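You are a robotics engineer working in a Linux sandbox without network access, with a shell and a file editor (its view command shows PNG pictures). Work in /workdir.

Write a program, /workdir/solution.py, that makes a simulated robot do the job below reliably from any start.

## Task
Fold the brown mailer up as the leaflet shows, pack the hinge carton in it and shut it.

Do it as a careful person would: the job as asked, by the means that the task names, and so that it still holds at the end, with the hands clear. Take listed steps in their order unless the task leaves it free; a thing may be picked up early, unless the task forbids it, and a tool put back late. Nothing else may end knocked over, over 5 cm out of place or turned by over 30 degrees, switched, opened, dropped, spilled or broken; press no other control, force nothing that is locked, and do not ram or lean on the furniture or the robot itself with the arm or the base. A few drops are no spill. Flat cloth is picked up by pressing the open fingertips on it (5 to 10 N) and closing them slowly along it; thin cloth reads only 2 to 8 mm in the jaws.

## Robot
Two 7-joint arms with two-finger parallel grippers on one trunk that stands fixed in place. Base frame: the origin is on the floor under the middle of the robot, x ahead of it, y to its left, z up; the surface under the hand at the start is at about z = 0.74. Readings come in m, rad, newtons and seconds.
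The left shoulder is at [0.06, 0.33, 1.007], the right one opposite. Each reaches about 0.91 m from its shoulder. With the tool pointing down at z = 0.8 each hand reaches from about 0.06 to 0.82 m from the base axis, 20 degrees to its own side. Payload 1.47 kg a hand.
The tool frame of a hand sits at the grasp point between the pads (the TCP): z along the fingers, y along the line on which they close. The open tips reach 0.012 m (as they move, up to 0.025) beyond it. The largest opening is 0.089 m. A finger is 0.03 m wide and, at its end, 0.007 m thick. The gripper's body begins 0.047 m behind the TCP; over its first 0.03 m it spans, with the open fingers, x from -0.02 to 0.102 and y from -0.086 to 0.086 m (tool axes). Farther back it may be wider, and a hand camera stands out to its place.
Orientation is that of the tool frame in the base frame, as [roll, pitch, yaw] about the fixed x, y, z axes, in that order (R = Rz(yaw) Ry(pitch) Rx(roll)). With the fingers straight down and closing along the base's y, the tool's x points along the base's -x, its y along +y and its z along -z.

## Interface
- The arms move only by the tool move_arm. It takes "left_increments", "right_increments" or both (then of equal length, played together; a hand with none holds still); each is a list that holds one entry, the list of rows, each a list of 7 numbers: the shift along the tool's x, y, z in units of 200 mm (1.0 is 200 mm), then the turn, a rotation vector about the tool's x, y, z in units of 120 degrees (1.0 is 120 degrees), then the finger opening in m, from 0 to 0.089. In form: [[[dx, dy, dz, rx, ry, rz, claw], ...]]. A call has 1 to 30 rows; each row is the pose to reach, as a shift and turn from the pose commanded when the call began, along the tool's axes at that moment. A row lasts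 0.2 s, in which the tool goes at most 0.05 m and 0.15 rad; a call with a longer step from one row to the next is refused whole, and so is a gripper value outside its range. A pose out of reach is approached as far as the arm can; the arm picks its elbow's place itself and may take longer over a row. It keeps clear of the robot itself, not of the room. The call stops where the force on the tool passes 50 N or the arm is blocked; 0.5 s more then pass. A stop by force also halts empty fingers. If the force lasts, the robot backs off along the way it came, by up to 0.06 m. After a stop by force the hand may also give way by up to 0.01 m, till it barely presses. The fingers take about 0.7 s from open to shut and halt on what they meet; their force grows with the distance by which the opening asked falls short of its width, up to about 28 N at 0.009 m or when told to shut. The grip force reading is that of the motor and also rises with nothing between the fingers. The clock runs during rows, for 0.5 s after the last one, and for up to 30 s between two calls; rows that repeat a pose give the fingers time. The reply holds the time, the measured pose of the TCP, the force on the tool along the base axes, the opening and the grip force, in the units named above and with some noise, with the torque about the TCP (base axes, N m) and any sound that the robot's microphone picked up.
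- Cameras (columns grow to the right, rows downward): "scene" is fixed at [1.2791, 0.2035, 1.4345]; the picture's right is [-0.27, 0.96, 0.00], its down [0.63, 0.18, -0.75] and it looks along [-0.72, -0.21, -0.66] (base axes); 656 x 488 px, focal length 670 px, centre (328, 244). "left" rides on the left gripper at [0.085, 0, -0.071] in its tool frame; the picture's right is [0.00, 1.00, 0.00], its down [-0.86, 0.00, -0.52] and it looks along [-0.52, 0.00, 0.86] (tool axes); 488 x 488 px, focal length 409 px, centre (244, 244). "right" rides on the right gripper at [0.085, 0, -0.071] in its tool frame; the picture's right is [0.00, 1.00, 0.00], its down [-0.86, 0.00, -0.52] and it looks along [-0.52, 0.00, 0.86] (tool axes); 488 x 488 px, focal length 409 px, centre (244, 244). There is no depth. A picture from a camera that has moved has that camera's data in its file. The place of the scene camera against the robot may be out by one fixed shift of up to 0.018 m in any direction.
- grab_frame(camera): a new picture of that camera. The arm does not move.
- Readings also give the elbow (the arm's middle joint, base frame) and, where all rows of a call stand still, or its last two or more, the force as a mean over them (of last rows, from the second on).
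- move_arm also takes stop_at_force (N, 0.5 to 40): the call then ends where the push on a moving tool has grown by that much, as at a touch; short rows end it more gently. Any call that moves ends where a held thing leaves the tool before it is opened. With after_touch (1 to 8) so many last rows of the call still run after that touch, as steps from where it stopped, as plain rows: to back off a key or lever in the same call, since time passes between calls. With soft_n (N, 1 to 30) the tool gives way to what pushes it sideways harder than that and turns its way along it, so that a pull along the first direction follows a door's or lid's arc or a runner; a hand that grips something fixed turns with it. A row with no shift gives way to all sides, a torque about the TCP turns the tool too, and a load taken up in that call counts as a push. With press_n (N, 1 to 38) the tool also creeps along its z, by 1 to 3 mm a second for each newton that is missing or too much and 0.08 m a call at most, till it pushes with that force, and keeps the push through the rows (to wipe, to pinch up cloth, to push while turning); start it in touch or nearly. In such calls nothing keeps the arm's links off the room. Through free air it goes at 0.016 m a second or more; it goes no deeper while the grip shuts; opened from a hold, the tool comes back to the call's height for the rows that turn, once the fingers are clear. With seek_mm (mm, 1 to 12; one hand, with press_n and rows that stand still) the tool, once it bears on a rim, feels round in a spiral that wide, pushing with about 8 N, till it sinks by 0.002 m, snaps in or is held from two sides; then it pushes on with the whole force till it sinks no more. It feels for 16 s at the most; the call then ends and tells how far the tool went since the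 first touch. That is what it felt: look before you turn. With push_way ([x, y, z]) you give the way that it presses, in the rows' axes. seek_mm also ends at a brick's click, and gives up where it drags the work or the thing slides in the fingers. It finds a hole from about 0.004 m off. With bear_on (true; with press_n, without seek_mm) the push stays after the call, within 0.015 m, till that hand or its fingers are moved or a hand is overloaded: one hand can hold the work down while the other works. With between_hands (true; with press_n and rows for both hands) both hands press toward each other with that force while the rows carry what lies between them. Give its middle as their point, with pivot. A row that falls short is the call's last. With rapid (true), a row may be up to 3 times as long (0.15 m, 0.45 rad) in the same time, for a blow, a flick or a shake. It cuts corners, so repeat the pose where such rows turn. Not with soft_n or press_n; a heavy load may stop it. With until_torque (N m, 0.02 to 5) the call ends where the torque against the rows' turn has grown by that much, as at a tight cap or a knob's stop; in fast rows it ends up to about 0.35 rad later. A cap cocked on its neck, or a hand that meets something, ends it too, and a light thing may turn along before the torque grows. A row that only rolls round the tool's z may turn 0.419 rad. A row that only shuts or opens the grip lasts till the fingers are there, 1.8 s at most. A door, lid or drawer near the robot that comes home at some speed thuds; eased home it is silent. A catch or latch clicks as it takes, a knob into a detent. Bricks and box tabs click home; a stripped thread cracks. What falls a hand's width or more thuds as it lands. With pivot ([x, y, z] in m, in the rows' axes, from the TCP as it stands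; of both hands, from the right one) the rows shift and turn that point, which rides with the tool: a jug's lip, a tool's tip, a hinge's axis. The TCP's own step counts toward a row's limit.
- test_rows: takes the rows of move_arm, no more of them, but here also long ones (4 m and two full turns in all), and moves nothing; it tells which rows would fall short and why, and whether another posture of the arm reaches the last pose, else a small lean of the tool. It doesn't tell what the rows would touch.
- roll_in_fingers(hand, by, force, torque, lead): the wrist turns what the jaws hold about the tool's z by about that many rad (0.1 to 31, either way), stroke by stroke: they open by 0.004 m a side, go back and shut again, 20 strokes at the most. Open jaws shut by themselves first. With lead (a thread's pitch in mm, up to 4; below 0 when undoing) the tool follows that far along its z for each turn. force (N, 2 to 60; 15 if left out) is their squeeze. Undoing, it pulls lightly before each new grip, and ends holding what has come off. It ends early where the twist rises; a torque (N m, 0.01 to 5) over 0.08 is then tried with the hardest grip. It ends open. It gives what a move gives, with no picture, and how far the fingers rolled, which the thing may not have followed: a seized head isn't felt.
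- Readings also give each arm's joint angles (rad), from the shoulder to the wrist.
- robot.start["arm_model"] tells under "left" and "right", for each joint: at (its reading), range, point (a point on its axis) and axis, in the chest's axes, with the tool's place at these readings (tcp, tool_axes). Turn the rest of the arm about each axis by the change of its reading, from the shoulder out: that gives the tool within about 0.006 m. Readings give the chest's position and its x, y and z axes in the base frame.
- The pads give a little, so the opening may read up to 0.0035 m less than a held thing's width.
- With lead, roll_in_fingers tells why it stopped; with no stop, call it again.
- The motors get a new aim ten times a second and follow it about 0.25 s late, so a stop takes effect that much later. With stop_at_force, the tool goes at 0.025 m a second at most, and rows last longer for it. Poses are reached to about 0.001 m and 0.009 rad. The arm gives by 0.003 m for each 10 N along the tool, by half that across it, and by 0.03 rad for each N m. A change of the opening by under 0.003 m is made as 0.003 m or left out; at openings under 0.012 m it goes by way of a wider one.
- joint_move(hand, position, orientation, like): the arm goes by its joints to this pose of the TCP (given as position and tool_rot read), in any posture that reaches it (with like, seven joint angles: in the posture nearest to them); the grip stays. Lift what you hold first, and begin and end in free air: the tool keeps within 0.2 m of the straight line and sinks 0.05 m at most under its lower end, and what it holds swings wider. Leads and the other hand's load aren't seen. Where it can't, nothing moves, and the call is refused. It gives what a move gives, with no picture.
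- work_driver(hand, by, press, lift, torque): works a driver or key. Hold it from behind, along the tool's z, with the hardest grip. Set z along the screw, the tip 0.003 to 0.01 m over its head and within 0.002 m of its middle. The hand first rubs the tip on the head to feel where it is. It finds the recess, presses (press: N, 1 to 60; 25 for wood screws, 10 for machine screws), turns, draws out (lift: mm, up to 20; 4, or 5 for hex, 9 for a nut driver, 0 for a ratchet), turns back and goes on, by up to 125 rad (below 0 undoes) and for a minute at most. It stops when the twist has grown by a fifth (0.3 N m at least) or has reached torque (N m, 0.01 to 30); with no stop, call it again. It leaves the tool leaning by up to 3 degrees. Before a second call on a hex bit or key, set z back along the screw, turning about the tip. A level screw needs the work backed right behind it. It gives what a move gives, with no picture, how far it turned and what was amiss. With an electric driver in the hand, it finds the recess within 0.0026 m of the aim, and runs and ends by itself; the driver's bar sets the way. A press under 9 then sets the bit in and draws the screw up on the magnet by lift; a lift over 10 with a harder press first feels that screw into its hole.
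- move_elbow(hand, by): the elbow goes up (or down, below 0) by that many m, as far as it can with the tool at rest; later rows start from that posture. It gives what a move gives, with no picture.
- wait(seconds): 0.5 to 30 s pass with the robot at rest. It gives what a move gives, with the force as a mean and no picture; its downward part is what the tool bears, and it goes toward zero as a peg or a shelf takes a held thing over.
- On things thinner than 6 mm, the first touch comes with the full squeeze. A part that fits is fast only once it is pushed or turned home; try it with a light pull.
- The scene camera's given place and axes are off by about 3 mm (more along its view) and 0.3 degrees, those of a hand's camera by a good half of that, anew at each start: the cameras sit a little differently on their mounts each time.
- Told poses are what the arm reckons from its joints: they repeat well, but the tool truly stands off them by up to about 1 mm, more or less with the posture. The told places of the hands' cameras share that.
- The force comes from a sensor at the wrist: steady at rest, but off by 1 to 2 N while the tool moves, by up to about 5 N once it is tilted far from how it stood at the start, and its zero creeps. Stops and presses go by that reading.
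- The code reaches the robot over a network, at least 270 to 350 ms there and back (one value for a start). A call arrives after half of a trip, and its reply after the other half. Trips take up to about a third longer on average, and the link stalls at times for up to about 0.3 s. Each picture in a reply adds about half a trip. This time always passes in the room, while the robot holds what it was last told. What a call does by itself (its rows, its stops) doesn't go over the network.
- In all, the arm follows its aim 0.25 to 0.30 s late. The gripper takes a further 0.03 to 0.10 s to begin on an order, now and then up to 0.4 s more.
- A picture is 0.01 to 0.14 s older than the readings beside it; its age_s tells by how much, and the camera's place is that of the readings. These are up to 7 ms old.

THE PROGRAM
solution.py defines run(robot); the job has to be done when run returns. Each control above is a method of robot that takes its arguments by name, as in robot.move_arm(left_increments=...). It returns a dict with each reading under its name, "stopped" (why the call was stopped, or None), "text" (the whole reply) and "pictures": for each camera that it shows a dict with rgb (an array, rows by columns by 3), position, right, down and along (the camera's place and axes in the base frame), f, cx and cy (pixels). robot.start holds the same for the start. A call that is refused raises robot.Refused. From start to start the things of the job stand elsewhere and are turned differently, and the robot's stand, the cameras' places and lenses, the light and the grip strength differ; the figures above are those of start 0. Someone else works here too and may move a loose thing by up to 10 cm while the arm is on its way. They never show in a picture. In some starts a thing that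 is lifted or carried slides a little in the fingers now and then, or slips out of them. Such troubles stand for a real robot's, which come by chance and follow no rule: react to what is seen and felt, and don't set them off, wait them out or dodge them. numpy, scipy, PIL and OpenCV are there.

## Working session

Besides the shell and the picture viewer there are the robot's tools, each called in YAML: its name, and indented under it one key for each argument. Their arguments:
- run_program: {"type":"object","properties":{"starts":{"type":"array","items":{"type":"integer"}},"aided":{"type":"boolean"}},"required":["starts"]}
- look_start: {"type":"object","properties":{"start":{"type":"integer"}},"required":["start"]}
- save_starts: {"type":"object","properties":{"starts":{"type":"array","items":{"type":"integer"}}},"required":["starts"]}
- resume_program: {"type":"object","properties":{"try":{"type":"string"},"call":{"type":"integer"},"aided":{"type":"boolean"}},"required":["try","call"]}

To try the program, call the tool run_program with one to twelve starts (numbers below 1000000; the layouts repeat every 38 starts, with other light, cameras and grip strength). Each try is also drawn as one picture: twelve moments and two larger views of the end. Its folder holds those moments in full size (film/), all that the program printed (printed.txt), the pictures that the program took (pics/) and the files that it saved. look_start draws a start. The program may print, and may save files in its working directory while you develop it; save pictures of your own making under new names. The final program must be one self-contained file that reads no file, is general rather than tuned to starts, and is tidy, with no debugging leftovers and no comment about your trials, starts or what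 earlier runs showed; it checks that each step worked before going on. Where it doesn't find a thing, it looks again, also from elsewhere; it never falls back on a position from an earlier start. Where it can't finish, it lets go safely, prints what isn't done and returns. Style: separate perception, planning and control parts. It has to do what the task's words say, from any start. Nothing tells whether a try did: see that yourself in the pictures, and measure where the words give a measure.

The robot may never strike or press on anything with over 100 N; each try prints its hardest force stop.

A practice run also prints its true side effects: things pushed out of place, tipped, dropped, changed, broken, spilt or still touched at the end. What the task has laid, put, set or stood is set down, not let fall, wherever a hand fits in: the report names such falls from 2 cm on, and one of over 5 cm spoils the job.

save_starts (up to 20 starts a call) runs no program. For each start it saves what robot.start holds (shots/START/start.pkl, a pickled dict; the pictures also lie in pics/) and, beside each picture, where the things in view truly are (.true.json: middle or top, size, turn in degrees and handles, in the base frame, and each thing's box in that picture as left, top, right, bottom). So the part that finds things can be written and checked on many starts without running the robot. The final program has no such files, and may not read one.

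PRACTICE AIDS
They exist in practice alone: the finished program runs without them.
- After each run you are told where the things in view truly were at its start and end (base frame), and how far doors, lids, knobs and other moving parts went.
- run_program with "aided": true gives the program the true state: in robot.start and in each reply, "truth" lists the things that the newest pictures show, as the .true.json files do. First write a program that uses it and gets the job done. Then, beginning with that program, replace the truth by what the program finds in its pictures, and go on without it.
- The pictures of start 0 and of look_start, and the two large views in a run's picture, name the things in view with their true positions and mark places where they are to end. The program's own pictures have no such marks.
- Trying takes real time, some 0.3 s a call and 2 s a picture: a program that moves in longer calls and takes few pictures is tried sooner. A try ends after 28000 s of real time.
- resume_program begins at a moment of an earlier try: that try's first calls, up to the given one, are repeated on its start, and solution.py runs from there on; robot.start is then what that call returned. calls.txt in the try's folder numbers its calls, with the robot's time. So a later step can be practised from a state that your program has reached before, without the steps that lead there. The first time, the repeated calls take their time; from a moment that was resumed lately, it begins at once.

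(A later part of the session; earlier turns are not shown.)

run_program:
  starts: [38,39,46,48,51,52,53,54,55,56,57,58]
  aided: true

```text
start 38: the program ran to its end; ended at 794 s after 388 calls; force stops 0; side effects: none; picture: runs/048_start38/film.png
truly, at the start (base frame, m): brown mailer middle [0.587, 0.049, 0.741], turned 176.0 degrees; hinge carton middle [0.891, -0.143, 0.753], turned -122.0 degrees; brown mailer inside top [0.587, 0.045, 0.743], turned 176.0 degrees; mailer leaflet middle [0.55, -0.304, 0.873], turned 180.0 degrees; brown mailer right lid wing middle [0.48, -0.097, 0.741], turned to 0.0 degrees (shut 90.0, open 0.0); brown mailer right front ear middle [0.486, 0.132, 0.741], turned to -0.0 degrees (shut 90.0, open 0.0); brown mailer right wall top middle [0.445, 0.06, 0.741], turned to -0.0 degrees (shut 90.0, open 0.0); brown mailer right inner wall middle [0.417, 0.062, 0.741], turned to 0.0 degrees (shut 90.0, open 0.0); brown mailer right outer wall middle [0.474, 0.058, 0.741], turned to -0.0 degrees (shut 90.0, open 0.0); brown mailer tuck flap middle [0.57, -0.175, 0.741], turned to -0.0 degrees (shut 90.0, open 0.0); brown mailer lid middle [0.575, -0.103, 0.741], turned to -0.0 degrees (shut 90.0, open 0.0); brown mailer right back ear middle [0.475, -0.018, 0.741], turned to 0.0 degrees (shut 90.0, open 0.0); brown mailer front wall middle [0.593, 0.125, 0.741], turned to 0.0 degrees (shut 90.0, open 0.0); brown mailer back wall middle [0.581, -0.028, 0.741], turned to -0.0 degrees (shut 90.0, open 0.0); brown mailer left lid wing middle [0.67, -0.112, 0.741], turned to 0.0 degrees (shut 90.0, open 0.0); brown mailer left front ear middle [0.7, 0.116, 0.741], turned to -0.0 degrees (shut 90.0,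 open 0.0)
truly, at the end (base frame, m): mailer leaflet middle [0.55, -0.304, 0.873], turned 180.0 degrees; brown mailer right wall top middle [0.479, 0.172, 0.793], turned to 90.5 degrees (shut 90.0, open 0.0); brown mailer right outer wall middle [0.479, 0.175, 0.767], turned to 89.4 degrees (shut 90.0, open 0.0); brown mailer right lid wing middle [0.479, 0.162, 0.773], turned to 94.7 degrees (shut 90.0, open 0.0); brown mailer lid middle [0.48, 0.087, 0.792], turned to 89.8 degrees (shut 90.0, open 0.0)
truly, parts that move: brown mailer right lid wing turns from 90 (shut) to 0 (open) degrees: 0 at the start, -8.2 to 172 on the way, 94.7 at the end; brown mailer right front ear turns from 90 (shut) to 0 (open) degrees: -0 at the start, -0.6 to 172 on the way, 89.4 at the end; brown mailer right wall top turns from 90 (shut) to 0 (open) degrees: -0 at the start, -0 to 98.2 on the way, 90.5 at the end; brown mailer right inner wall turns from 90 (shut) to 0 (open) degrees: 0 at the start, 0 to 99.9 on the way, 88.7 at the end; brown mailer right outer wall turns from 90 (shut) to 0 (open) degrees: -0 at the start, -0.1 to 90.5 on the way, 89.4 at the end; brown mailer tuck flap turns from 90 (shut) to 0 (open) degrees: -0 at the start, -2 to 115.6 on the way, 89.8 at the end; brown mailer lid turns from 90 (shut) to 0 (open) degrees: -0 at the start, -1.6 to 89.8 on the way, 89.8 at the end; brown mailer right back ear turns from 90 (shut) to 0 (open) degrees: 0 at the start, -0.8 to 170.8 on the way, 89.4 at the end
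DONE (479.2 85.4 -88.9) front=90 back=88 lid=93 tuck=89 fe+=88 be+=89 w+=95 o+=90 t+=91 i+=88 fe-=88 be-=88 w-=94 o-=89 t-=91 i-=88 []

start 39: the program ran to its end; ended at 902 s after 442 calls; force stops 0; side effects: none; picture: runs/048_start39/film.png
truly, at the start (base frame, m): brown mailer middle [0.656, 0.236, 0.741], turned 156.0 degrees; hinge carton middle [0.809, 0.033, 0.753], turned 6.0 degrees; brown mailer inside top [0.654, 0.233, 0.743], turned 156.0 degrees; mailer leaflet middle [0.6, -0.154, 0.873], turned 180.0 degrees; brown mailer tuck flap middle [0.565, 0.031, 0.741], turned to -0.0 degrees (shut 90.0, open 0.0); brown mailer right lid wing middle [0.507, 0.135, 0.741], turned to 0.0 degrees (shut 90.0, open 0.0); brown mailer lid middle [0.594, 0.097, 0.741], turned to -0.0 degrees (shut 90.0, open 0.0); brown mailer right inner wall middle [0.5, 0.306, 0.741], turned to 0.0 degrees (shut 90.0, open 0.0); brown mailer right wall top middle [0.525, 0.294, 0.741], turned to -0.0 degrees (shut 90.0, open 0.0); brown mailer left lid wing middle [0.681, 0.058, 0.741], turned to 0.0 degrees (shut 90.0, open 0.0); brown mailer right outer wall middle [0.552, 0.283, 0.741], turned to -0.0 degrees (shut 90.0, open 0.0); brown mailer right back ear middle [0.527, 0.211, 0.741], turned to 0.0 degrees (shut 90.0, open 0.0); brown mailer back wall middle [0.625, 0.166, 0.741], turned to -0.0 degrees (shut 90.0, open 0.0); brown mailer right front ear middle [0.589, 0.349, 0.741], turned to -0.0 degrees (shut 90.0, open 0.0); brown mailer left back ear middle [0.723, 0.124, 0.741], turned to 0.0 degrees (shut 90.0, open 0.0); brown mailer front wall middle [0.687, 0.306, 0.741], turned to 0.0 degrees (shut 90.0, open 0.0)
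truly, at the end (base frame, m): brown mailer middle [0.477, 0.236, 0.741], turned 90.0 degrees; brown mailer right wall top middle [0.477, 0.321, 0.793], turned to 88.8 degrees (shut 90.0, open 0.0); brown mailer right lid wing middle [0.477, 0.311, 0.772], turned to 95.2 degrees (shut 90.0, open 0.0); brown mailer right outer wall middle [0.477, 0.325, 0.767], turned to 89.4 degrees (shut 90.0, open 0.0); brown mailer lid middle [0.477, 0.236, 0.79], turned to 91.3 degrees (shut 90.0, open 0.0); brown mailer back wall middle [0.427, 0.236, 0.767], turned to 91.4 degrees (shut 90.0, open 0.0); brown mailer tuck flap middle [0.526, 0.236, 0.766], turned to 88.2 degrees (shut 90.0, open 0.0); brown mailer front wall middle [0.529, 0.236, 0.767], turned to 89.1 degrees (shut 90.0, open 0.0); brown mailer left wall top middle [0.478, 0.151, 0.793], turned to 88.8 degrees (shut 90.0, open 0.0); brown mailer left inner wall middle [0.478, 0.155, 0.768], turned to 90.4 degrees (shut 90.0, open 0.0); brown mailer left outer wall middle [0.478, 0.148, 0.767], turned to 89.4 degrees (shut 90.0, open 0.0); mailer leaflet middle [0.6, -0.154, 0.873], turned 180.0 degrees; small white tile middle [0.425, -0.61, 0.746], turned 0.0 degrees; square brown tile middle [0.51, -0.585, 0.746], turned 0.0 degrees
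truly, parts that move: brown mailer tuck flap turns from 90 (shut) to 0 (open) degrees: -0 at the start, -0 to 119.6 on the way, 88.2 at the end; brown mailer right lid wing turns from 90 (shut) to 0 (open) degrees: 0 at the start, -8.1 to 172 on the way, 95.2 at the end; brown mailer lid turns from 90 (shut) to 0 (open) degrees: -0 at the start, -1.6 to 91.3 on the way, 91.3 at the end; brown mailer right inner wall turns from 90 (shut) to 0 (open) degrees: 0 at the start, -29.7 to 107.6 on the way, 90.3 at the end; brown mailer right wall top turns from 90 (shut) to 0 (open) degrees: -0 at the start, -13.3 to 96.4 on the way, 88.8 at the end; brown mailer left lid wing turns from 90 (shut) to 0 (open) degrees: 0 at the start, 0 to 172 on the way, 93 at the end; brown mailer right outer wall turns from 90 (shut) to 0 (open) degrees: -0 at the start, -0 to 90.7 on the way, 89.4 at the end; brown mailer right back ear turns from 90 (shut) to 0 (open) degrees: 0 at the start, -1.3 to 168.1 on the way, 89.4 at the end
DONE (476.5 235.7 -89.6) front=90 back=88 lid=93 tuck=89 fe+=88 be+=89 w+=93 o+=90 t+=91 i+=88 fe-=88 be-=88 w-=94 o-=88 t-=91 i-=88 ['Trouble with the front wall: the fingers find nothing firm to lean on']

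start 46: the program ran to its end; ended at 815 s after 402 calls; force stops 1, the hardest at 50 N; side effects: none; picture: runs/048_start46/film.png
truly, at the start (base frame, m): brown mailer middle [0.583, 0.188, 0.741], turned -175.0 degrees; hinge carton middle [0.824, -0.01, 0.753], turned 104.0 degrees; brown mailer inside top [0.583, 0.184, 0.743], turned -175.0 degrees; brown mailer right front ear middle [0.47, 0.255, 0.741], turned to -0.0 degrees (shut 90.0, open 0.0); brown mailer right wall top middle [0.441, 0.176, 0.741], turned to -0.0 degrees (shut 90.0, open 0.0); brown mailer right outer wall middle [0.469, 0.179, 0.741], turned to -0.0 degrees (shut 90.0, open 0.0); brown mailer right inner wall middle [0.413, 0.174, 0.741], turned to 0.0 degrees (shut 90.0, open 0.0); mailer leaflet middle [0.6, -0.204, 0.873], turned 180.0 degrees; brown mailer front wall middle [0.577, 0.264, 0.741], turned to 0.0 degrees (shut 90.0, open 0.0); brown mailer right lid wing middle [0.5, 0.027, 0.741], turned to 0.0 degrees (shut 90.0, open 0.0); brown mailer right back ear middle [0.482, 0.104, 0.741], turned to 0.0 degrees (shut 90.0, open 0.0); brown mailer left front ear middle [0.684, 0.272, 0.741], turned to -0.0 degrees (shut 90.0, open 0.0); brown mailer back wall middle [0.589, 0.111, 0.741], turned to -0.0 degrees (shut 90.0, open 0.0); brown mailer tuck flap middle [0.601, -0.036, 0.741], turned to -0.0 degrees (shut 90.0, open 0.0); brown mailer lid middle [0.595, 0.036, 0.741], turned to -0.0 degrees (shut 90.0, open 0.0); brown mailer left outer wall middle [0.697, 0.197, 0.741], turned to -0.0 degrees (shut 90.0, open 0.0)
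truly, at the end (base frame, m): brown mailer right wall top middle [0.477, 0.271, 0.793], turned to 85.9 degrees (shut 90.0, open 0.0); brown mailer right lid wing middle [0.477, 0.262, 0.772], turned to 93.3 degrees (shut 90.0, open 0.0); brown mailer right outer wall middle [0.477, 0.274, 0.767], turned to 89.5 degrees (shut 90.0, open 0.0); brown mailer right inner wall middle [0.477, 0.267, 0.768], turned to 93.3 degrees (shut 90.0, open 0.0); brown mailer lid middle [0.477, 0.186, 0.79], turned to 91.2 degrees (shut 90.0, open 0.0); brown mailer back wall middle [0.426, 0.186, 0.767], turned to 91.4 degrees (shut 90.0, open 0.0); mailer leaflet middle [0.6, -0.204, 0.873], turned 180.0 degrees; brown mailer tuck flap middle [0.526, 0.186, 0.766], turned to 88.3 degrees (shut 90.0, open 0.0); brown mailer front wall middle [0.529, 0.186, 0.767], turned to 89.0 degrees (shut 90.0, open 0.0); brown mailer left wall top middle [0.477, 0.101, 0.793], turned to 86.9 degrees (shut 90.0, open 0.0); brown mailer left inner wall middle [0.477, 0.104, 0.768], turned to 92.2 degrees (shut 90.0, open 0.0)
truly, parts that move: brown mailer right front ear turns from 90 (shut) to 0 (open) degrees: -0 at the start, -0.6 to 171.6 on the way, 89.4 at the end; brown mailer right wall top turns from 90 (shut) to 0 (open) degrees: -0 at the start, -0 to 88.3 on the way, 85.9 at the end; brown mailer right outer wall turns from 90 (shut) to 0 (open) degrees: -0 at the start, -0.1 to 90.5 on the way, 89.5 at the end; brown mailer right inner wall turns from 90 (shut) to 0 (open) degrees: 0 at the start, 0 to 109.6 on the way, 93.3 at the end; brown mailer front wall turns from 90 (shut) to 0 (open) degrees: 0 at the start, 0 to 132.1 on the way, 89 at the end; brown mailer right lid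 wing turns from 90 (shut) to 0 (open) degrees: 0 at the start, -8.5 to 172 on the way, 93.3 at the end; brown mailer right back ear turns from 90 (shut) to 0 (open) degrees: 0 at the start, -1.3 to 170.4 on the way, 89.4 at the end; brown mailer left front ear turns from 90 (shut) to 0 (open) degrees: -0 at the start, -0.7 to 171.1 on the way, 89.4 at the end
DONE (477.2 185.9 -90.1) front=90 back=88 lid=93 tuck=89 fe+=88 be+=90 w+=95 o+=90 t+=91 i+=88 fe-=88 be-=88 w-=94 o-=89 t-=91 i-=88 ['Trouble with the right back ear: stopped in row 6 (right hand): the force on the tool passed its limit at 50 N']

start 48: the program ran to its end; ended at 740 s after 365 calls; force stops 0; side effects: none; picture: runs/048_start48/film.png
truly, at the start (base frame, m): brown mailer middle [0.59, 0.07, 0.742], turned 146.0 degrees; hinge carton middle [0.792, -0.078, 0.753], turned -49.0 degrees; brown mailer inside top [0.588, 0.067, 0.743], turned 146.0 degrees; mailer leaflet middle [0.55, -0.304, 0.873], turned 180.0 degrees; brown mailer right inner wall middle [0.449, 0.167, 0.742], turned to 0.0 degrees (shut 90.0, open 0.0); brown mailer right wall top middle [0.472, 0.151, 0.742], turned to 0.0 degrees (shut 90.0, open 0.0); brown mailer tuck flap middle [0.463, -0.115, 0.741], turned to -0.0 degrees (shut 90.0, open 0.0); brown mailer right outer wall middle [0.496, 0.135, 0.742], turned to 0.0 degrees (shut 90.0, open 0.0); brown mailer right front ear middle [0.544, 0.193, 0.741], turned to 0.0 degrees (shut 90.0, open 0.0); brown mailer right back ear middle [0.459, 0.068, 0.742], turned to 0.0 degrees (shut 90.0, open 0.0); brown mailer lid middle [0.504, -0.056, 0.741], turned to -0.0 degrees (shut 90.0, open 0.0); brown mailer left lid wing middle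 [0.582, -0.11, 0.742], turned to 0.0 degrees (shut 90.0, open 0.0); brown mailer right lid wing middle [0.425, -0.003, 0.741], turned to 0.0 degrees (shut 90.0, open 0.0); brown mailer front wall middle [0.633, 0.133, 0.742], turned to -0.0 degrees (shut 90.0, open 0.0); brown mailer back wall middle [0.546, 0.006, 0.741], turned to -0.0 degrees (shut 90.0, open 0.0); brown mailer left back ear middle [0.635, -0.053, 0.742], turned to 0.0 degrees (shut 90.0, open 0.0)
truly, at the end (base frame, m): mailer leaflet middle [0.55, -0.304, 0.873], turned 180.0 degrees; brown mailer right lid wing middle [0.475, 0.183, 0.8], turned to -25.1 degrees (shut 90.0, open 0.0); brown mailer right wall top middle [0.475, 0.175, 0.792], turned to 95.2 degrees (shut 90.0, open 0.0); brown mailer right outer wall middle [0.475, 0.178, 0.767], turned to 89.4 degrees (shut 90.0, open 0.0); brown mailer lid middle [0.473, 0.09, 0.793], turned to 88.7 degrees (shut 90.0, open 0.0); brown mailer back wall middle [0.423, 0.09, 0.767], turned to 91.2 degrees (shut 90.0, open 0.0)
truly, parts that move: brown mailer right inner wall turns from 90 (shut) to 0 (open) degrees: 0 at the start, 0 to 107.7 on the way, 89.8 at the end; brown mailer right wall top turns from 90 (shut) to 0 (open) degrees: 0 at the start, 0 to 99.1 on the way, 95.2 at the end; brown mailer tuck flap turns from 90 (shut) to 0 (open) degrees: -0 at the start, -0 to 116 on the way, 90.9 at the end; brown mailer right outer wall turns from 90 (shut) to 0 (open) degrees: 0 at the start, -0.1 to 90.5 on the way, 89.4 at the end; brown mailer right front ear turns from 90 (shut) to 0 (open) degrees: 0 at the start, -0.9 to 172 on the way, 89.4 at the end; brown mailer right back ear turns from 90 (shut) to 0 (open) degrees: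 0 at the start, -1.3 to 169.2 on the way, 89.4 at the end; brown mailer lid turns from 90 (shut) to 0 (open) degrees: -0 at the start, -1.5 to 88.7 on the way, 88.7 at the end; brown mailer left lid wing turns from 90 (shut) to 0 (open) degrees: 0 at the start, 0 to 172 on the way, 94.1 at the end
DONE (473.3 90.3 -90.7) front=90 back=88 lid=93 tuck=89 fe+=88 be+=89 w+=95 o+=89 t+=91 i+=88 fe-=88 be-=88 w-=114 o-=89 t-=91 i-=88 []

start 51: the program ran to its end; ended at 816 s after 390 calls; force stops 0; side effects: none; picture: runs/048_start51/film.png
truly, at the start (base frame, m): brown mailer middle [0.517, 0.046, 0.741], turned 160.0 degrees; hinge carton middle [0.854, -0.036, 0.753], turned -166.0 degrees; brown mailer inside top [0.515, 0.042, 0.743], turned 160.0 degrees; mailer leaflet middle [0.55, -0.304, 0.873], turned 180.0 degrees; brown mailer left lid wing middle [0.554, -0.13, 0.741], turned to 0.0 degrees (shut 90.0, open 0.0); brown mailer tuck flap middle [0.44, -0.165, 0.741], turned to -0.0 degrees (shut 90.0, open 0.0); brown mailer lid middle [0.465, -0.097, 0.741], turned to -0.0 degrees (shut 90.0, open 0.0); brown mailer left back ear middle [0.592, -0.061, 0.741], turned to 0.0 degrees (shut 90.0, open 0.0); brown mailer back wall middle [0.49, -0.027, 0.741], turned to -0.0 degrees (shut 90.0, open 0.0); brown mailer left wall top middle [0.651, -0.002, 0.741], turned to -0.0 degrees (shut 90.0, open 0.0); brown mailer left inner wall middle [0.677, -0.012, 0.741], turned to 0.0 degrees (shut 90.0, open 0.0); brown mailer right front ear middle [0.441, 0.154, 0.741], turned to -0.0 degrees (shut 90.0, open 0.0); brown mailer left outer wall middle [0.624, 0.007, 0.741], turned to -0.0 degrees (shut 90.0, open 0.0); brown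 mailer right lid wing middle [0.375, -0.066, 0.741], turned to 0.0 degrees (shut 90.0, open 0.0); brown mailer right inner wall middle [0.356, 0.104, 0.741], turned to 0.0 degrees (shut 90.0, open 0.0); brown mailer right wall top middle [0.382, 0.095, 0.741], turned to -0.0 degrees (shut 90.0, open 0.0)
truly, at the end (base frame, m): mailer leaflet middle [0.55, -0.304, 0.873], turned 180.0 degrees; brown mailer right wall top middle [0.475, 0.173, 0.792], turned to 91.2 degrees (shut 90.0, open 0.0); brown mailer right outer wall middle [0.475, 0.177, 0.767], turned to 89.4 degrees (shut 90.0, open 0.0); brown mailer right lid wing middle [0.475, 0.164, 0.772], turned to 93.5 degrees (shut 90.0, open 0.0); brown mailer lid middle [0.475, 0.088, 0.79], turned to 91.2 degrees (shut 90.0, open 0.0)
truly, parts that move: brown mailer left lid wing turns from 90 (shut) to 0 (open) degrees: 0 at the start, 0 to 172 on the way, 94.2 at the end; brown mailer tuck flap turns from 90 (shut) to 0 (open) degrees: -0 at the start, -0.2 to 128.2 on the way, 88.3 at the end; brown mailer lid turns from 90 (shut) to 0 (open) degrees: -0 at the start, -2 to 91.2 on the way, 91.2 at the end; brown mailer left back ear turns from 90 (shut) to 0 (open) degrees: 0 at the start, -1.4 to 166.7 on the way, 89.4 at the end; brown mailer back wall turns from 90 (shut) to 0 (open) degrees: -0 at the start, -0 to 121.9 on the way, 91.4 at the end; brown mailer left wall top turns from 90 (shut) to 0 (open) degrees: -0 at the start, -1.1 to 99.5 on the way, 90.8 at the end; brown mailer left inner wall turns from 90 (shut) to 0 (open) degrees: 0 at the start, -1.5 to 99.2 on the way, 88.4 at the end; brown mailer right front ear turns from 90 (shut) to 0 (open) degrees: -0 at the start, -0.8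 to 171.5 on the way, 89.4 at the end
DONE (475.3 87.9 -89.6) front=90 back=88 lid=93 tuck=89 fe+=88 be+=88 w+=96 o+=90 t+=91 i+=88 fe-=88 be-=88 w-=94 o-=89 t-=91 i-=88 []

start 52: the program ran to its end; ended at 769 s after 371 calls; force stops 0; side effects: none; picture: runs/048_start52/film.png
truly, at the start (base frame, m): brown mailer middle [0.636, 0.238, 0.741], turned 164.0 degrees; hinge carton middle [0.797, 0.051, 0.753], turned 160.0 degrees; brown mailer inside top [0.635, 0.234, 0.743], turned 164.0 degrees; mailer leaflet middle [0.55, -0.154, 0.873], turned 180.0 degrees; brown mailer right front ear middle [0.553, 0.339, 0.741], turned to -0.0 degrees (shut 90.0, open 0.0); brown mailer right inner wall middle [0.472, 0.284, 0.741], turned to 0.0 degrees (shut 90.0, open 0.0); brown mailer right wall top middle [0.499, 0.276, 0.741], turned to -0.0 degrees (shut 90.0, open 0.0); brown mailer right outer wall middle [0.526, 0.268, 0.741], turned to -0.0 degrees (shut 90.0, open 0.0); brown mailer right lid wing middle [0.503, 0.116, 0.741], turned to 0.0 degrees (shut 90.0, open 0.0); brown mailer tuck flap middle [0.576, 0.022, 0.741], turned to -0.0 degrees (shut 90.0, open 0.0); brown mailer front wall middle [0.657, 0.312, 0.741], turned to 0.0 degrees (shut 90.0, open 0.0); brown mailer lid middle [0.595, 0.091, 0.741], turned to -0.0 degrees (shut 90.0, open 0.0); brown mailer right back ear middle [0.513, 0.194, 0.741], turned to 0.0 degrees (shut 90.0, open 0.0); brown mailer back wall middle [0.615, 0.163, 0.741], turned to -0.0 degrees (shut 90.0, open 0.0); brown mailer left front ear middle [0.76, 0.282, 0.741], turned to -0.0 degrees (shut 90.0, open 0.0); brown mailer left lid wing middle [0.687, 0.064, 0.741], turned to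 0.0 degrees (shut 90.0, open 0.0)
truly, at the end (base frame, m): brown mailer right wall top middle [0.505, 0.318, 0.792], turned to 90.5 degrees (shut 90.0, open 0.0); brown mailer right lid wing middle [0.502, 0.308, 0.772], turned to 94.8 degrees (shut 90.0, open 0.0); brown mailer lid middle [0.482, 0.235, 0.79], turned to 91.2 degrees (shut 90.0, open 0.0); brown mailer right outer wall middle [0.506, 0.321, 0.767], turned to 89.4 degrees (shut 90.0, open 0.0); brown mailer back wall middle [0.433, 0.249, 0.767], turned to 91.5 degrees (shut 90.0, open 0.0); brown mailer left wall top middle [0.46, 0.153, 0.793], turned to 89.4 degrees (shut 90.0, open 0.0); brown mailer tuck flap middle [0.53, 0.223, 0.766], turned to 88.3 degrees (shut 90.0, open 0.0); brown mailer front wall middle [0.533, 0.222, 0.767], turned to 89.0 degrees (shut 90.0, open 0.0); mailer leaflet middle [0.55, -0.154, 0.873], turned 180.0 degrees; brown mailer left inner wall middle [0.461, 0.157, 0.768], turned to 89.8 degrees (shut 90.0, open 0.0); brown mailer left outer wall middle [0.459, 0.15, 0.767], turned to 89.4 degrees (shut 90.0, open 0.0); square brown tile middle [0.46, -0.585, 0.746], turned 0.0 degrees; mosaic sample middle [0.66, -0.501, 0.817], turned 0.0 degrees; small white tile middle [0.375, -0.61, 0.746], turned 0.0 degrees
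truly, parts that move: brown mailer right front ear turns from 90 (shut) to 0 (open) degrees: -0 at the start, -0.9 to 171.5 on the way, 89.4 at the end; brown mailer right inner wall turns from 90 (shut) to 0 (open) degrees: 0 at the start, 0 to 102.7 on the way, 88.7 at the end; brown mailer right wall top turns from 90 (shut) to 0 (open) degrees: -0 at the start, -0 to 99.4 on the way, 90.5 at the end; brown mailer right outer wall turns from 90 (shut) to 0 (open) degrees: -0 at the start, -0 to 90.5 on the way, 89.4 at the end; brown mailer right lid wing turns from 90 (shut) to 0 (open) degrees: 0 at the start, -8.9 to 172 on the way, 94.8 at the end; brown mailer tuck flap turns from 90 (shut) to 0 (open) degrees: -0 at the start, -0 to 118.6 on the way, 88.3 at the end; brown mailer front wall turns from 90 (shut) to 0 (open) degrees: 0 at the start, 0 to 132.3 on the way, 89 at the end; brown mailer lid turns from 90 (shut) to 0 (open) degrees: -0 at the start, -1.4 to 91.2 on the way, 91.2 at the end
DONE (481.3 234.7 -105.4) front=91 back=90 lid=93 tuck=89 fe+=88 be+=90 w+=98 o+=90 t+=91 i+=88 fe-=88 be-=88 w-=93 o-=91 t-=91 i-=88 []

start 53: the program ran to its end; ended at 805 s after 409 calls; force stops 0; side effects: none; picture: runs/048_start53/film.png
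truly, at the start (base frame, m): brown mailer middle [0.444, 0.098, 0.741], turned 149.0 degrees; hinge carton middle [0.793, -0.01, 0.753], turned -68.0 degrees; brown mailer inside top [0.441, 0.094, 0.743], turned 149.0 degrees; mailer leaflet middle [0.55, -0.254, 0.873], turned 180.0 degrees; brown mailer left lid wing middle [0.445, -0.083, 0.741], turned to 0.0 degrees (shut 90.0, open 0.0); brown mailer left back ear middle [0.496, -0.023, 0.741], turned to 0.0 degrees (shut 90.0, open 0.0); brown mailer right front ear middle [0.392, 0.218, 0.741], turned to -0.0 degrees (shut 90.0, open 0.0); brown mailer lid middle [0.364, -0.032, 0.741], turned to -0.0 degrees (shut 90.0, open 0.0); brown mailer front wall middle [0.484, 0.163, 0.741], turned to 0.0 degrees (shut 90.0, open 0.0); brown mailer right outer wall middle [0.346, 0.157, 0.741], turned to -0.0 degrees (shut 90.0, open 0.0); brown mailer tuck flap middle [0.326, -0.093, 0.741], turned to -0.0 degrees (shut 90.0, open 0.0); brown mailer back wall middle [0.403, 0.032, 0.741], turned to -0.0 degrees (shut 90.0, open 0.0); brown mailer right wall top middle [0.322, 0.172, 0.741], turned to -0.0 degrees (shut 90.0, open 0.0); brown mailer left outer wall middle [0.541, 0.038, 0.741], turned to -0.0 degrees (shut 90.0, open 0.0); brown mailer right inner wall middle [0.298, 0.187, 0.741], turned to 0.0 degrees (shut 90.0, open 0.0); brown mailer left wall top middle [0.565, 0.023, 0.741], turned to -0.0 degrees (shut 90.0, open 0.0)
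truly, at the end (base frame, m): brown mailer middle [0.471, 0.134, 0.741], turned 89.0 degrees; mailer leaflet middle [0.55, -0.254, 0.873], turned 180.0 degrees; brown mailer right wall top middle [0.473, 0.219, 0.792], turned to 91.1 degrees (shut 90.0, open 0.0); brown mailer right outer wall middle [0.473, 0.222, 0.767], turned to 89.4 degrees (shut 90.0, open 0.0); brown mailer right lid wing middle [0.473, 0.209, 0.772], turned to 95.9 degrees (shut 90.0, open 0.0); brown mailer lid middle [0.471, 0.134, 0.79], turned to 91.2 degrees (shut 90.0, open 0.0); brown mailer back wall middle [0.421, 0.134, 0.767], turned to 91.5 degrees (shut 90.0, open 0.0); brown mailer tuck flap middle [0.52, 0.133, 0.766], turned to 88.3 degrees (shut 90.0, open 0.0); brown mailer front wall middle [0.523, 0.133, 0.767], turned to 89.0 degrees (shut 90.0, open 0.0)
truly, parts that move: brown mailer left lid wing turns from 90 (shut) to 0 (open) degrees: 0 at the start, -2.4 to 172 on the way, 93.1 at the end; brown mailer left back ear turns from 90 (shut) to 0 (open) degrees: 0 at the start, -1.3 to 166.9 on the way, 89.4 at the end; brown mailer right front ear turns from 90 (shut) to 0 (open) degrees: -0 at the start, -0.6 to 171.8 on the way, 89.4 at the end; brown mailer lid turns from 90 (shut) to 0 (open) degrees: -0 at the start, -2 to 91.2 on the way, 91.2 at the end; brown mailer front wall turns from 90 (shut) to 0 (open) degrees: 0 at the start, 0 to 133.9 on the way, 89 at the end; brown mailer right outer wall turns from 90 (shut) to 0 (open) degrees: -0 at the start, -1 to 90.5 on the way, 89.4 at the end; brown mailer tuck flap turns from 90 (shut) to 0 (open) degrees: -0 at the start, -0 to 129.2 on the way, 88.3 at the end; brown mailer back wall turns from 90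 (shut) to 0 (open) degrees: -0 at the start, -0 to 130.5 on the way, 91.5 at the end
DONE (471.1 133.2 -90.9) front=90 back=87 lid=93 tuck=89 fe+=91 be+=90 w+=94 o+=90 t+=91 i+=88 fe-=88 be-=88 w-=94 o-=89 t-=91 i-=88 ['Trouble with the packing: there is no room for the arms', 'Trouble with the packing: there is no room for the arms']

start 54: the program ran to its end; ended at 804 s after 391 calls; force stops 0; side effects: none; picture: runs/048_start54/film.png
truly, at the start (base frame, m): brown mailer middle [0.543, 0.054, 0.741], turned -176.0 degrees; hinge carton middle [0.849, -0.09, 0.753], turned -131.0 degrees; brown mailer inside top [0.543, 0.05, 0.743], turned -176.0 degrees; mailer leaflet middle [0.55, -0.304, 0.873], turned 180.0 degrees; brown mailer right lid wing middle [0.458, -0.105, 0.741], turned to 0.0 degrees (shut 90.0, open 0.0); brown mailer tuck flap middle [0.557, -0.17, 0.741], turned to -0.0 degrees (shut 90.0, open 0.0); brown mailer lid middle [0.553, -0.098, 0.741], turned to -0.0 degrees (shut 90.0, open 0.0); brown mailer right back ear middle [0.441, -0.029, 0.741], turned to 0.0 degrees (shut 90.0, open 0.0); brown mailer right front ear middle [0.431, 0.122, 0.741], turned to -0.0 degrees (shut 90.0, open 0.0); brown mailer back wall middle [0.548, -0.023, 0.741], turned to -0.0 degrees (shut 90.0, open 0.0); brown mailer front wall middle [0.538, 0.13, 0.741], turned to 0.0 degrees (shut 90.0, open 0.0); brown mailer right outer wall middle [0.429, 0.046, 0.741], turned to -0.0 degrees (shut 90.0, open 0.0); brown mailer right wall top middle [0.401, 0.045, 0.741], turned to -0.0 degrees (shut 90.0, open 0.0); brown mailer right inner wall middle [0.373, 0.043, 0.741], turned to 0.0 degrees (shut 90.0, open 0.0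); brown mailer left lid wing middle [0.648, -0.093, 0.741], turned to 0.0 degrees (shut 90.0, open 0.0); brown mailer left front ear middle [0.645, 0.136, 0.741], turned to -0.0 degrees (shut 90.0, open 0.0)
truly, at the end (base frame, m): brown mailer middle [0.479, 0.086, 0.741], turned 90.0 degrees; mailer leaflet middle [0.55, -0.304, 0.873], turned 180.0 degrees; brown mailer right lid wing middle [0.444, 0.16, 0.844], turned to 98.7 degrees (shut 90.0, open 0.0); brown mailer tuck flap middle [0.444, 0.086, 0.904], turned to 57.1 degrees (shut 90.0, open 0.0); brown mailer right wall top middle [0.479, 0.171, 0.793], turned to 88.0 degrees (shut 90.0, open 0.0); brown mailer lid middle [0.427, 0.086, 0.842], turned to -1.1 degrees (shut 90.0, open 0.0); brown mailer right outer wall middle [0.479, 0.175, 0.767], turned to 89.4 degrees (shut 90.0, open 0.0)
truly, parts that move: brown mailer right lid wing turns from 90 (shut) to 0 (open) degrees: 0 at the start, -8.5 to 172 on the way, 98.7 at the end; brown mailer tuck flap turns from 90 (shut) to 0 (open) degrees: -0 at the start, -0 to 111.2 on the way, 57.1 at the end; brown mailer lid turns from 90 (shut) to 0 (open) degrees: -0 at the start, -2.1 to 6.3 on the way, -1.1 at the end; brown mailer right back ear turns from 90 (shut) to 0 (open) degrees: 0 at the start, -1.3 to 170.1 on the way, 89.4 at the end; brown mailer right front ear turns from 90 (shut) to 0 (open) degrees: -0 at the start, -0.5 to 171.9 on the way, 89.4 at the end; brown mailer back wall turns from 90 (shut) to 0 (open) degrees: -0 at the start, -0 to 122.3 on the way, 89.8 at the end; brown mailer front wall turns from 90 (shut) to 0 (open) degrees: 0 at the start, 0 to 133.9 on the way, 90.1 at the end; brown mailer right outer wall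 turns from 90 (shut) to 0 (open) degrees: -0 at the start, -0 to 90.5 on the way, 89.4 at the end
GAVE UP the packing has not worked ['Trouble with the packing: there is no room for the arms', 'Trouble with the packing: there is no room for the arms', 'Trouble with the packing: there is no room for the arms', 'Trouble with the packing: there is no room for the arms']

start 55: the program ran to its end; ended at 754 s after 378 calls; force stops 0; side effects: none; picture: runs/048_start55/film.png
truly, at the start (base frame, m): brown mailer middle [0.563, 0.032, 0.741], turned -148.0 degrees; hinge carton middle [0.827, -0.032, 0.753], turned 56.0 degrees; brown mailer inside top [0.565, 0.028, 0.743], turned -148.0 degrees; mailer leaflet middle [0.55, -0.304, 0.873], turned 180.0 degrees; brown mailer right inner wall middle [0.418, -0.06, 0.741], turned to 0.0 degrees (shut 90.0, open 0.0); brown mailer right back ear middle [0.513, -0.09, 0.741], turned to 0.0 degrees (shut 90.0, open 0.0); brown mailer right wall top middle [0.442, -0.045, 0.741], turned to -0.0 degrees (shut 90.0, open 0.0); brown mailer right outer wall middle [0.466, -0.029, 0.741], turned to -0.0 degrees (shut 90.0, open 0.0); brown mailer right lid wing middle [0.564, -0.149, 0.741], turned to 0.0 degrees (shut 90.0, open 0.0); brown mailer right front ear middle [0.432, 0.038, 0.741], turned to -0.0 degrees (shut 90.0, open 0.0); brown mailer back wall middle [0.604, -0.034, 0.741], turned to -0.0 degrees (shut 90.0, open 0.0); brown mailer front wall middle [0.522, 0.096, 0.741], turned to 0.0 degrees (shut 90.0, open 0.0); brown mailer lid middle [0.644, -0.097, 0.741], turned to -0.0 degrees (shut 90.0, open 0.0); brown mailer tuck flap middle [0.682, -0.158, 0.741], turned to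 -0.0 degrees (shut 90.0, open 0.0); brown mailer left front ear middle [0.613, 0.153, 0.741], turned to -0.0 degrees (shut 90.0, open 0.0); brown mailer left outer wall middle [0.659, 0.093, 0.741], turned to -0.0 degrees (shut 90.0, open 0.0)
truly, at the end (base frame, m): mailer leaflet middle [0.55, -0.304, 0.873], turned 180.0 degrees; brown mailer right wall top middle [0.475, 0.173, 0.793], turned to 87.9 degrees (shut 90.0, open 0.0); brown mailer right outer wall middle [0.475, 0.176, 0.767], turned to 89.4 degrees (shut 90.0, open 0.0); brown mailer right lid wing middle [0.475, 0.163, 0.772], turned to 94.1 degrees (shut 90.0, open 0.0); brown mailer lid middle [0.475, 0.087, 0.79], turned to 91.1 degrees (shut 90.0, open 0.0)
truly, parts that move: brown mailer right inner wall turns from 90 (shut) to 0 (open) degrees: 0 at the start, 0 to 108.1 on the way, 91.3 at the end; brown mailer right back ear turns from 90 (shut) to 0 (open) degrees: 0 at the start, -1.3 to 168.3 on the way, 89.4 at the end; brown mailer right wall top turns from 90 (shut) to 0 (open) degrees: -0 at the start, -0 to 99.2 on the way, 87.9 at the end; brown mailer right outer wall turns from 90 (shut) to 0 (open) degrees: -0 at the start, -0 to 90.5 on the way, 89.4 at the end; brown mailer right lid wing turns from 90 (shut) to 0 (open) degrees: 0 at the start, -8 to 172 on the way, 94.1 at the end; brown mailer right front ear turns from 90 (shut) to 0 (open) degrees: -0 at the start, -1.2 to 171 on the way, 89.4 at the end; brown mailer back wall turns from 90 (shut) to 0 (open) degrees: -0 at the start, -0 to 122.4 on the way, 91.4 at the end; brown mailer front wall turns from 90 (shut) to 0 (open) degrees: 0 at the start, 0 to 134 on the way, 89.1 at the end
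DONE (474.5 87.6 -89.8) front=90 back=88 lid=93 tuck=89 fe+=88 be+=89 w+=94 o+=90 t+=91 i+=88 fe-=88 be-=88 w-=94 o-=89 t-=91 i-=88 []

start 56: the program ran to its end; ended at 725 s after 367 calls; force stops 0; side effects: none; picture: runs/048_start56/film.png
truly, at the start (base frame, m): brown mailer middle [0.503, 0.088, 0.741], turned 156.0 degrees; hinge carton middle [0.822, 0.025, 0.753], turned 4.0 degrees; brown mailer inside top [0.502, 0.084, 0.743], turned 156.0 degrees; brown mailer right front ear middle [0.436, 0.2, 0.741], turned to -0.0 degrees (shut 90.0, open 0.0); brown mailer front wall middle [0.534, 0.158, 0.741], turned to 0.0 degrees (shut 90.0, open 0.0); mailer leaflet middle [0.55, -0.254, 0.873], turned 180.0 degrees; brown mailer right outer wall middle [0.399, 0.134, 0.741], turned to -0.0 degrees (shut 90.0, open 0.0); brown mailer right wall top middle [0.373, 0.146, 0.741], turned to -0.0 degrees (shut 90.0, open 0.0); brown mailer right inner wall middle [0.347, 0.157, 0.741], turned to -0.0 degrees (shut 90.0, open 0.0); brown mailer tuck flap middle [0.413, -0.117, 0.741], turned to -0.0 degrees (shut 90.0, open 0.0); brown mailer lid middle [0.442, -0.051, 0.741], turned to -0.0 degrees (shut 90.0, open 0.0); brown mailer left lid wing middle [0.529, -0.091, 0.742], turned to 0.0 degrees (shut 90.0, open 0.0); brown mailer right back ear middle [0.375, 0.062, 0.741], turned to -0.0 degrees (shut 90.0, open 0.0); brown mailer left front ear middle [0.632, 0.114, 0.742], turned to -0.0 degrees (shut 90.0, open 0.0); brown mailer right lid wing middle [0.354, -0.014, 0.741], turned to 0.0 degrees (shut 90.0, open 0.0); brown mailer back wall middle [0.472, 0.017, 0.741], turned to 0.0 degrees (shut 90.0, open 0.0)
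truly, at the end (base frame, m): mailer leaflet middle [0.55, -0.255, 0.873], turned -180.0 degrees; brown mailer right wall top middle [0.481, 0.223, 0.792], turned to 91.3 degrees (shut 90.0, open 0.0); brown mailer right outer wall middle [0.481, 0.226, 0.767], turned to 89.4 degrees (shut 90.0, open 0.0); brown mailer right lid wing middle [0.481, 0.214, 0.772], turned to 92.5 degrees (shut 90.0, open 0.0); brown mailer lid middle [0.48, 0.138, 0.79], turned to 91.2 degrees (shut 90.0, open 0.0); brown mailer back wall middle [0.429, 0.138, 0.767], turned to 91.5 degrees (shut 90.0, open 0.0); brown mailer tuck flap middle [0.529, 0.137, 0.766], turned to 88.3 degrees (shut 90.0, open 0.0); brown mailer front wall middle [0.532, 0.137, 0.767], turned to 89.0 degrees (shut 90.0, open 0.0)
truly, parts that move: brown mailer right front ear turns from 90 (shut) to 0 (open) degrees: -0 at the start, -0.5 to 170.7 on the way, 89.4 at the end; brown mailer front wall turns from 90 (shut) to 0 (open) degrees: 0 at the start, 0 to 133.4 on the way, 89 at the end; brown mailer right outer wall turns from 90 (shut) to 0 (open) degrees: -0 at the start, -0 to 90.5 on the way, 89.4 at the end; brown mailer right wall top turns from 90 (shut) to 0 (open) degrees: -0 at the start, -0 to 99.6 on the way, 91.3 at the end; brown mailer right inner wall turns from 90 (shut) to 0 (open) degrees: -0 at the start, -0 to 106.5 on the way, 87.9 at the end; brown mailer tuck flap turns from 90 (shut) to 0 (open) degrees: -0 at the start, -0 to 123.1 on the way, 88.3 at the end; brown mailer lid turns from 90 (shut) to 0 (open) degrees: -0 at the start, -1.8 to 91.2 on the way, 91.2 at the end; brown mailer left lid wing turns from 90 (shut) to 0 (open) degrees: 0 at the start, 0 to 172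 on the way, 93.1 at the end
DONE (480.4 138.3 -90.8) front=90 back=87 lid=93 tuck=89 fe+=88 be+=90 w+=94 o+=90 t+=91 i+=88 fe-=88 be-=88 w-=94 o-=89 t-=91 i-=88 []

start 57: the program ran to its end; ended at 740 s after 365 calls; force stops 0; side effects: none; picture: runs/048_start57/film.png
truly, at the start (base frame, m): brown mailer middle [0.518, 0.156, 0.741], turned -180.0 degrees; hinge carton middle [0.778, -0.02, 0.753], turned -34.0 degrees; brown mailer inside top [0.518, 0.152, 0.743], turned -180.0 degrees; mailer leaflet middle [0.55, -0.204, 0.873], turned 180.0 degrees; brown mailer tuck flap middle [0.519, -0.068, 0.741], turned to -0.0 degrees (shut 90.0, open 0.0); brown mailer right lid wing middle [0.423, 0.003, 0.741], turned to 0.0 degrees (shut 90.0, open 0.0); brown mailer lid middle [0.518, 0.004, 0.741], turned to -0.0 degrees (shut 90.0, open 0.0); brown mailer right back ear middle [0.411, 0.08, 0.741], turned to 0.0 degrees (shut 90.0, open 0.0); brown mailer left lid wing middle [0.614, 0.003, 0.741], turned to 0.0 degrees (shut 90.0, open 0.0); brown mailer back wall middle [0.518, 0.079, 0.741], turned to -0.0 degrees (shut 90.0, open 0.0); brown mailer right front ear middle [0.41, 0.231, 0.741], turned to -0.0 degrees (shut 90.0, open 0.0); brown mailer right wall top middle [0.375, 0.156, 0.741], turned to -0.0 degrees (shut 90.0, open 0.0); brown mailer right inner wall middle [0.347, 0.156, 0.741], turned to 0.0 degrees (shut 90.0, open 0.0); brown mailer right outer wall middle [0.404, 0.156, 0.741], turned to -0.0 degrees (shut 90.0, open 0.0); brown mailer left back ear middle [0.625, 0.081, 0.741], turned to 0.0 degrees (shut 90.0, open 0.0); brown mailer front wall middle [0.517, 0.233, 0.741], turned to 0.0 degrees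 (shut 90.0, open 0.0)
truly, at the end (base frame, m): brown mailer middle [0.475, 0.186, 0.741], turned 91.0 degrees; brown mailer right wall top middle [0.474, 0.272, 0.792], turned to 91.2 degrees (shut 90.0, open 0.0); brown mailer right lid wing middle [0.474, 0.262, 0.772], turned to 94.5 degrees (shut 90.0, open 0.0); brown mailer right outer wall middle [0.474, 0.275, 0.767], turned to 89.4 degrees (shut 90.0, open 0.0); brown mailer right inner wall middle [0.474, 0.268, 0.768], turned to 88.0 degrees (shut 90.0, open 0.0); mailer leaflet middle [0.55, -0.204, 0.873], turned 180.0 degrees; brown mailer lid middle [0.475, 0.186, 0.79], turned to 91.1 degrees (shut 90.0, open 0.0); brown mailer back wall middle [0.424, 0.186, 0.767], turned to 91.5 degrees (shut 90.0, open 0.0); brown mailer tuck flap middle [0.524, 0.187, 0.766], turned to 88.5 degrees (shut 90.0, open 0.0); brown mailer front wall middle [0.527, 0.187, 0.767], turned to 89.0 degrees (shut 90.0, open 0.0); brown mailer left wall top middle [0.476, 0.101, 0.793], turned to 90.0 degrees (shut 90.0, open 0.0); brown mailer left inner wall middle [0.476, 0.105, 0.768], turned to 89.2 degrees (shut 90.0, open 0.0); square brown tile middle [0.46, -0.635, 0.746], turned 0.0 degrees
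truly, parts that move: brown mailer tuck flap turns from 90 (shut) to 0 (open) degrees: -0 at the start, -0 to 129 on the way, 88.5 at the end; brown mailer right lid wing turns from 90 (shut) to 0 (open) degrees: 0 at the start, -8.2 to 172 on the way, 94.5 at the end; brown mailer lid turns from 90 (shut) to 0 (open) degrees: -0 at the start, -1.7 to 91.1 on the way, 91.1 at the end; brown mailer right back ear turns from 90 (shut) to 0 (open) degrees: 0 at the start, -0.9 to 172 on the way, 89.4 at the end; brown mailer left lid wing turns from 90 (shut) to 0 (open) degrees: 0 at the start, 0 to 172 on the way, 95.4 at the end; brown mailer back wall turns from 90 (shut) to 0 (open) degrees: -0 at the start, -0 to 121.2 on the way, 91.5 at the end; brown mailer right front ear turns from 90 (shut) to 0 (open) degrees: -0 at the start, -0.5 to 170.2 on the way, 89.4 at the end; brown mailer right wall top turns from 90 (shut) to 0 (open) degrees: -0 at the start, -0 to 98.2 on the way, 91.2 at the end
DONE (475.3 186.8 -89.2) front=90 back=88 lid=93 tuck=89 fe+=89 be+=89 w+=94 o+=90 t+=91 i+=88 fe-=88 be-=88 w-=94 o-=88 t-=91 i-=88 []

start 58: the program ran to its end; ended at 808 s after 391 calls; force stops 0; side effects: none; picture: runs/048_start58/film.png
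truly, at the start (base frame, m): brown mailer middle [0.567, 0.058, 0.741], turned -175.0 degrees; hinge carton middle [0.804, -0.068, 0.753], turned -10.0 degrees; brown mailer inside top [0.568, 0.054, 0.743], turned -175.0 degrees; mailer leaflet middle [0.55, -0.304, 0.873], turned 180.0 degrees; brown mailer right front ear middle [0.454, 0.124, 0.741], turned to -0.0 degrees (shut 90.0, open 0.0); brown mailer right lid wing middle [0.485, -0.103, 0.741], turned to 0.0 degrees (shut 90.0, open 0.0); brown mailer front wall middle [0.561, 0.134, 0.741], turned to 0.0 degrees (shut 90.0, open 0.0); brown mailer right outer wall middle [0.454, 0.048, 0.741], turned to -0.0 degrees (shut 90.0, open 0.0); brown mailer right wall top middle [0.425, 0.046, 0.741], turned to -0.0 degrees (shut 90.0, open 0.0); brown mailer tuck flap middle [0.586, -0.166, 0.741], turned to -0.0 degrees (shut 90.0, open 0.0); brown mailer right inner wall middle [0.397, 0.043, 0.741], turned to 0.0 degrees (shut 90.0, open 0.0); brown mailer right back ear middle [0.467, -0.027, 0.741], turned to 0.0 degrees (shut 90.0, open 0.0); brown mailer lid middle [0.58, -0.094, 0.741], turned to -0.0 degrees (shut 90.0, open 0.0); brown mailer left front ear middle [0.668, 0.142, 0.741], turned to -0.0 degrees (shut 90.0, open 0.0); brown mailer back wall middle [0.574, -0.019, 0.741], turned to -0.0 degrees (shut 90.0, open 0.0); brown mailer left outer wall middle [0.681, 0.067, 0.741], turned to -0.0 degrees (shut 90.0, open 0.0)
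truly, at the end (base frame, m): mailer leaflet middle [0.55, -0.304, 0.873], turned 180.0 degrees; brown mailer right wall top middle [0.472, 0.171, 0.792], turned to 91.9 degrees (shut 90.0, open 0.0); brown mailer right outer wall middle [0.472, 0.175, 0.767], turned to 89.4 degrees (shut 90.0, open 0.0); brown mailer right lid wing middle [0.472, 0.162, 0.773], turned to 92.4 degrees (shut 90.0, open 0.0); brown mailer lid middle [0.472, 0.086, 0.791], turned to 90.2 degrees (shut 90.0, open 0.0)
truly, parts that move: brown mailer right front ear turns from 90 (shut) to 0 (open) degrees: -0 at the start, -0.7 to 172 on the way, 89.4 at the end; brown mailer right lid wing turns from 90 (shut) to 0 (open) degrees: 0 at the start, -9 to 172 on the way, 92.4 at the end; brown mailer front wall turns from 90 (shut) to 0 (open) degrees: 0 at the start, 0 to 131.8 on the way, 89.1 at the end; brown mailer right outer wall turns from 90 (shut) to 0 (open) degrees: -0 at the start, -1.4 to 90.5 on the way, 89.4 at the end; brown mailer right wall top turns from 90 (shut) to 0 (open) degrees: -0 at the start, -0 to 99.2 on the way, 91.9 at the end; brown mailer tuck flap turns from 90 (shut) to 0 (open) degrees: -0 at the start, -0 to 123.9 on the way, 89.4 at the end; brown mailer right inner wall turns from 90 (shut) to 0 (open) degrees: 0 at the start, -1.6 to 99.8 on the way, 87.3 at the end; brown mailer right back ear turns from 90 (shut) to 0 (open) degrees: 0 at the start, -0.9 to 168 on the way, 89.4 at the end
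DONE (472.0 84.9 -89.5) front=90 back=88 lid=93 tuck=89 fe+=88 be+=90 w+=96 o+=91 t+=91 i+=88 fe-=88 be-=88 w-=94 o-=89 t-=91 i-=88 []
```

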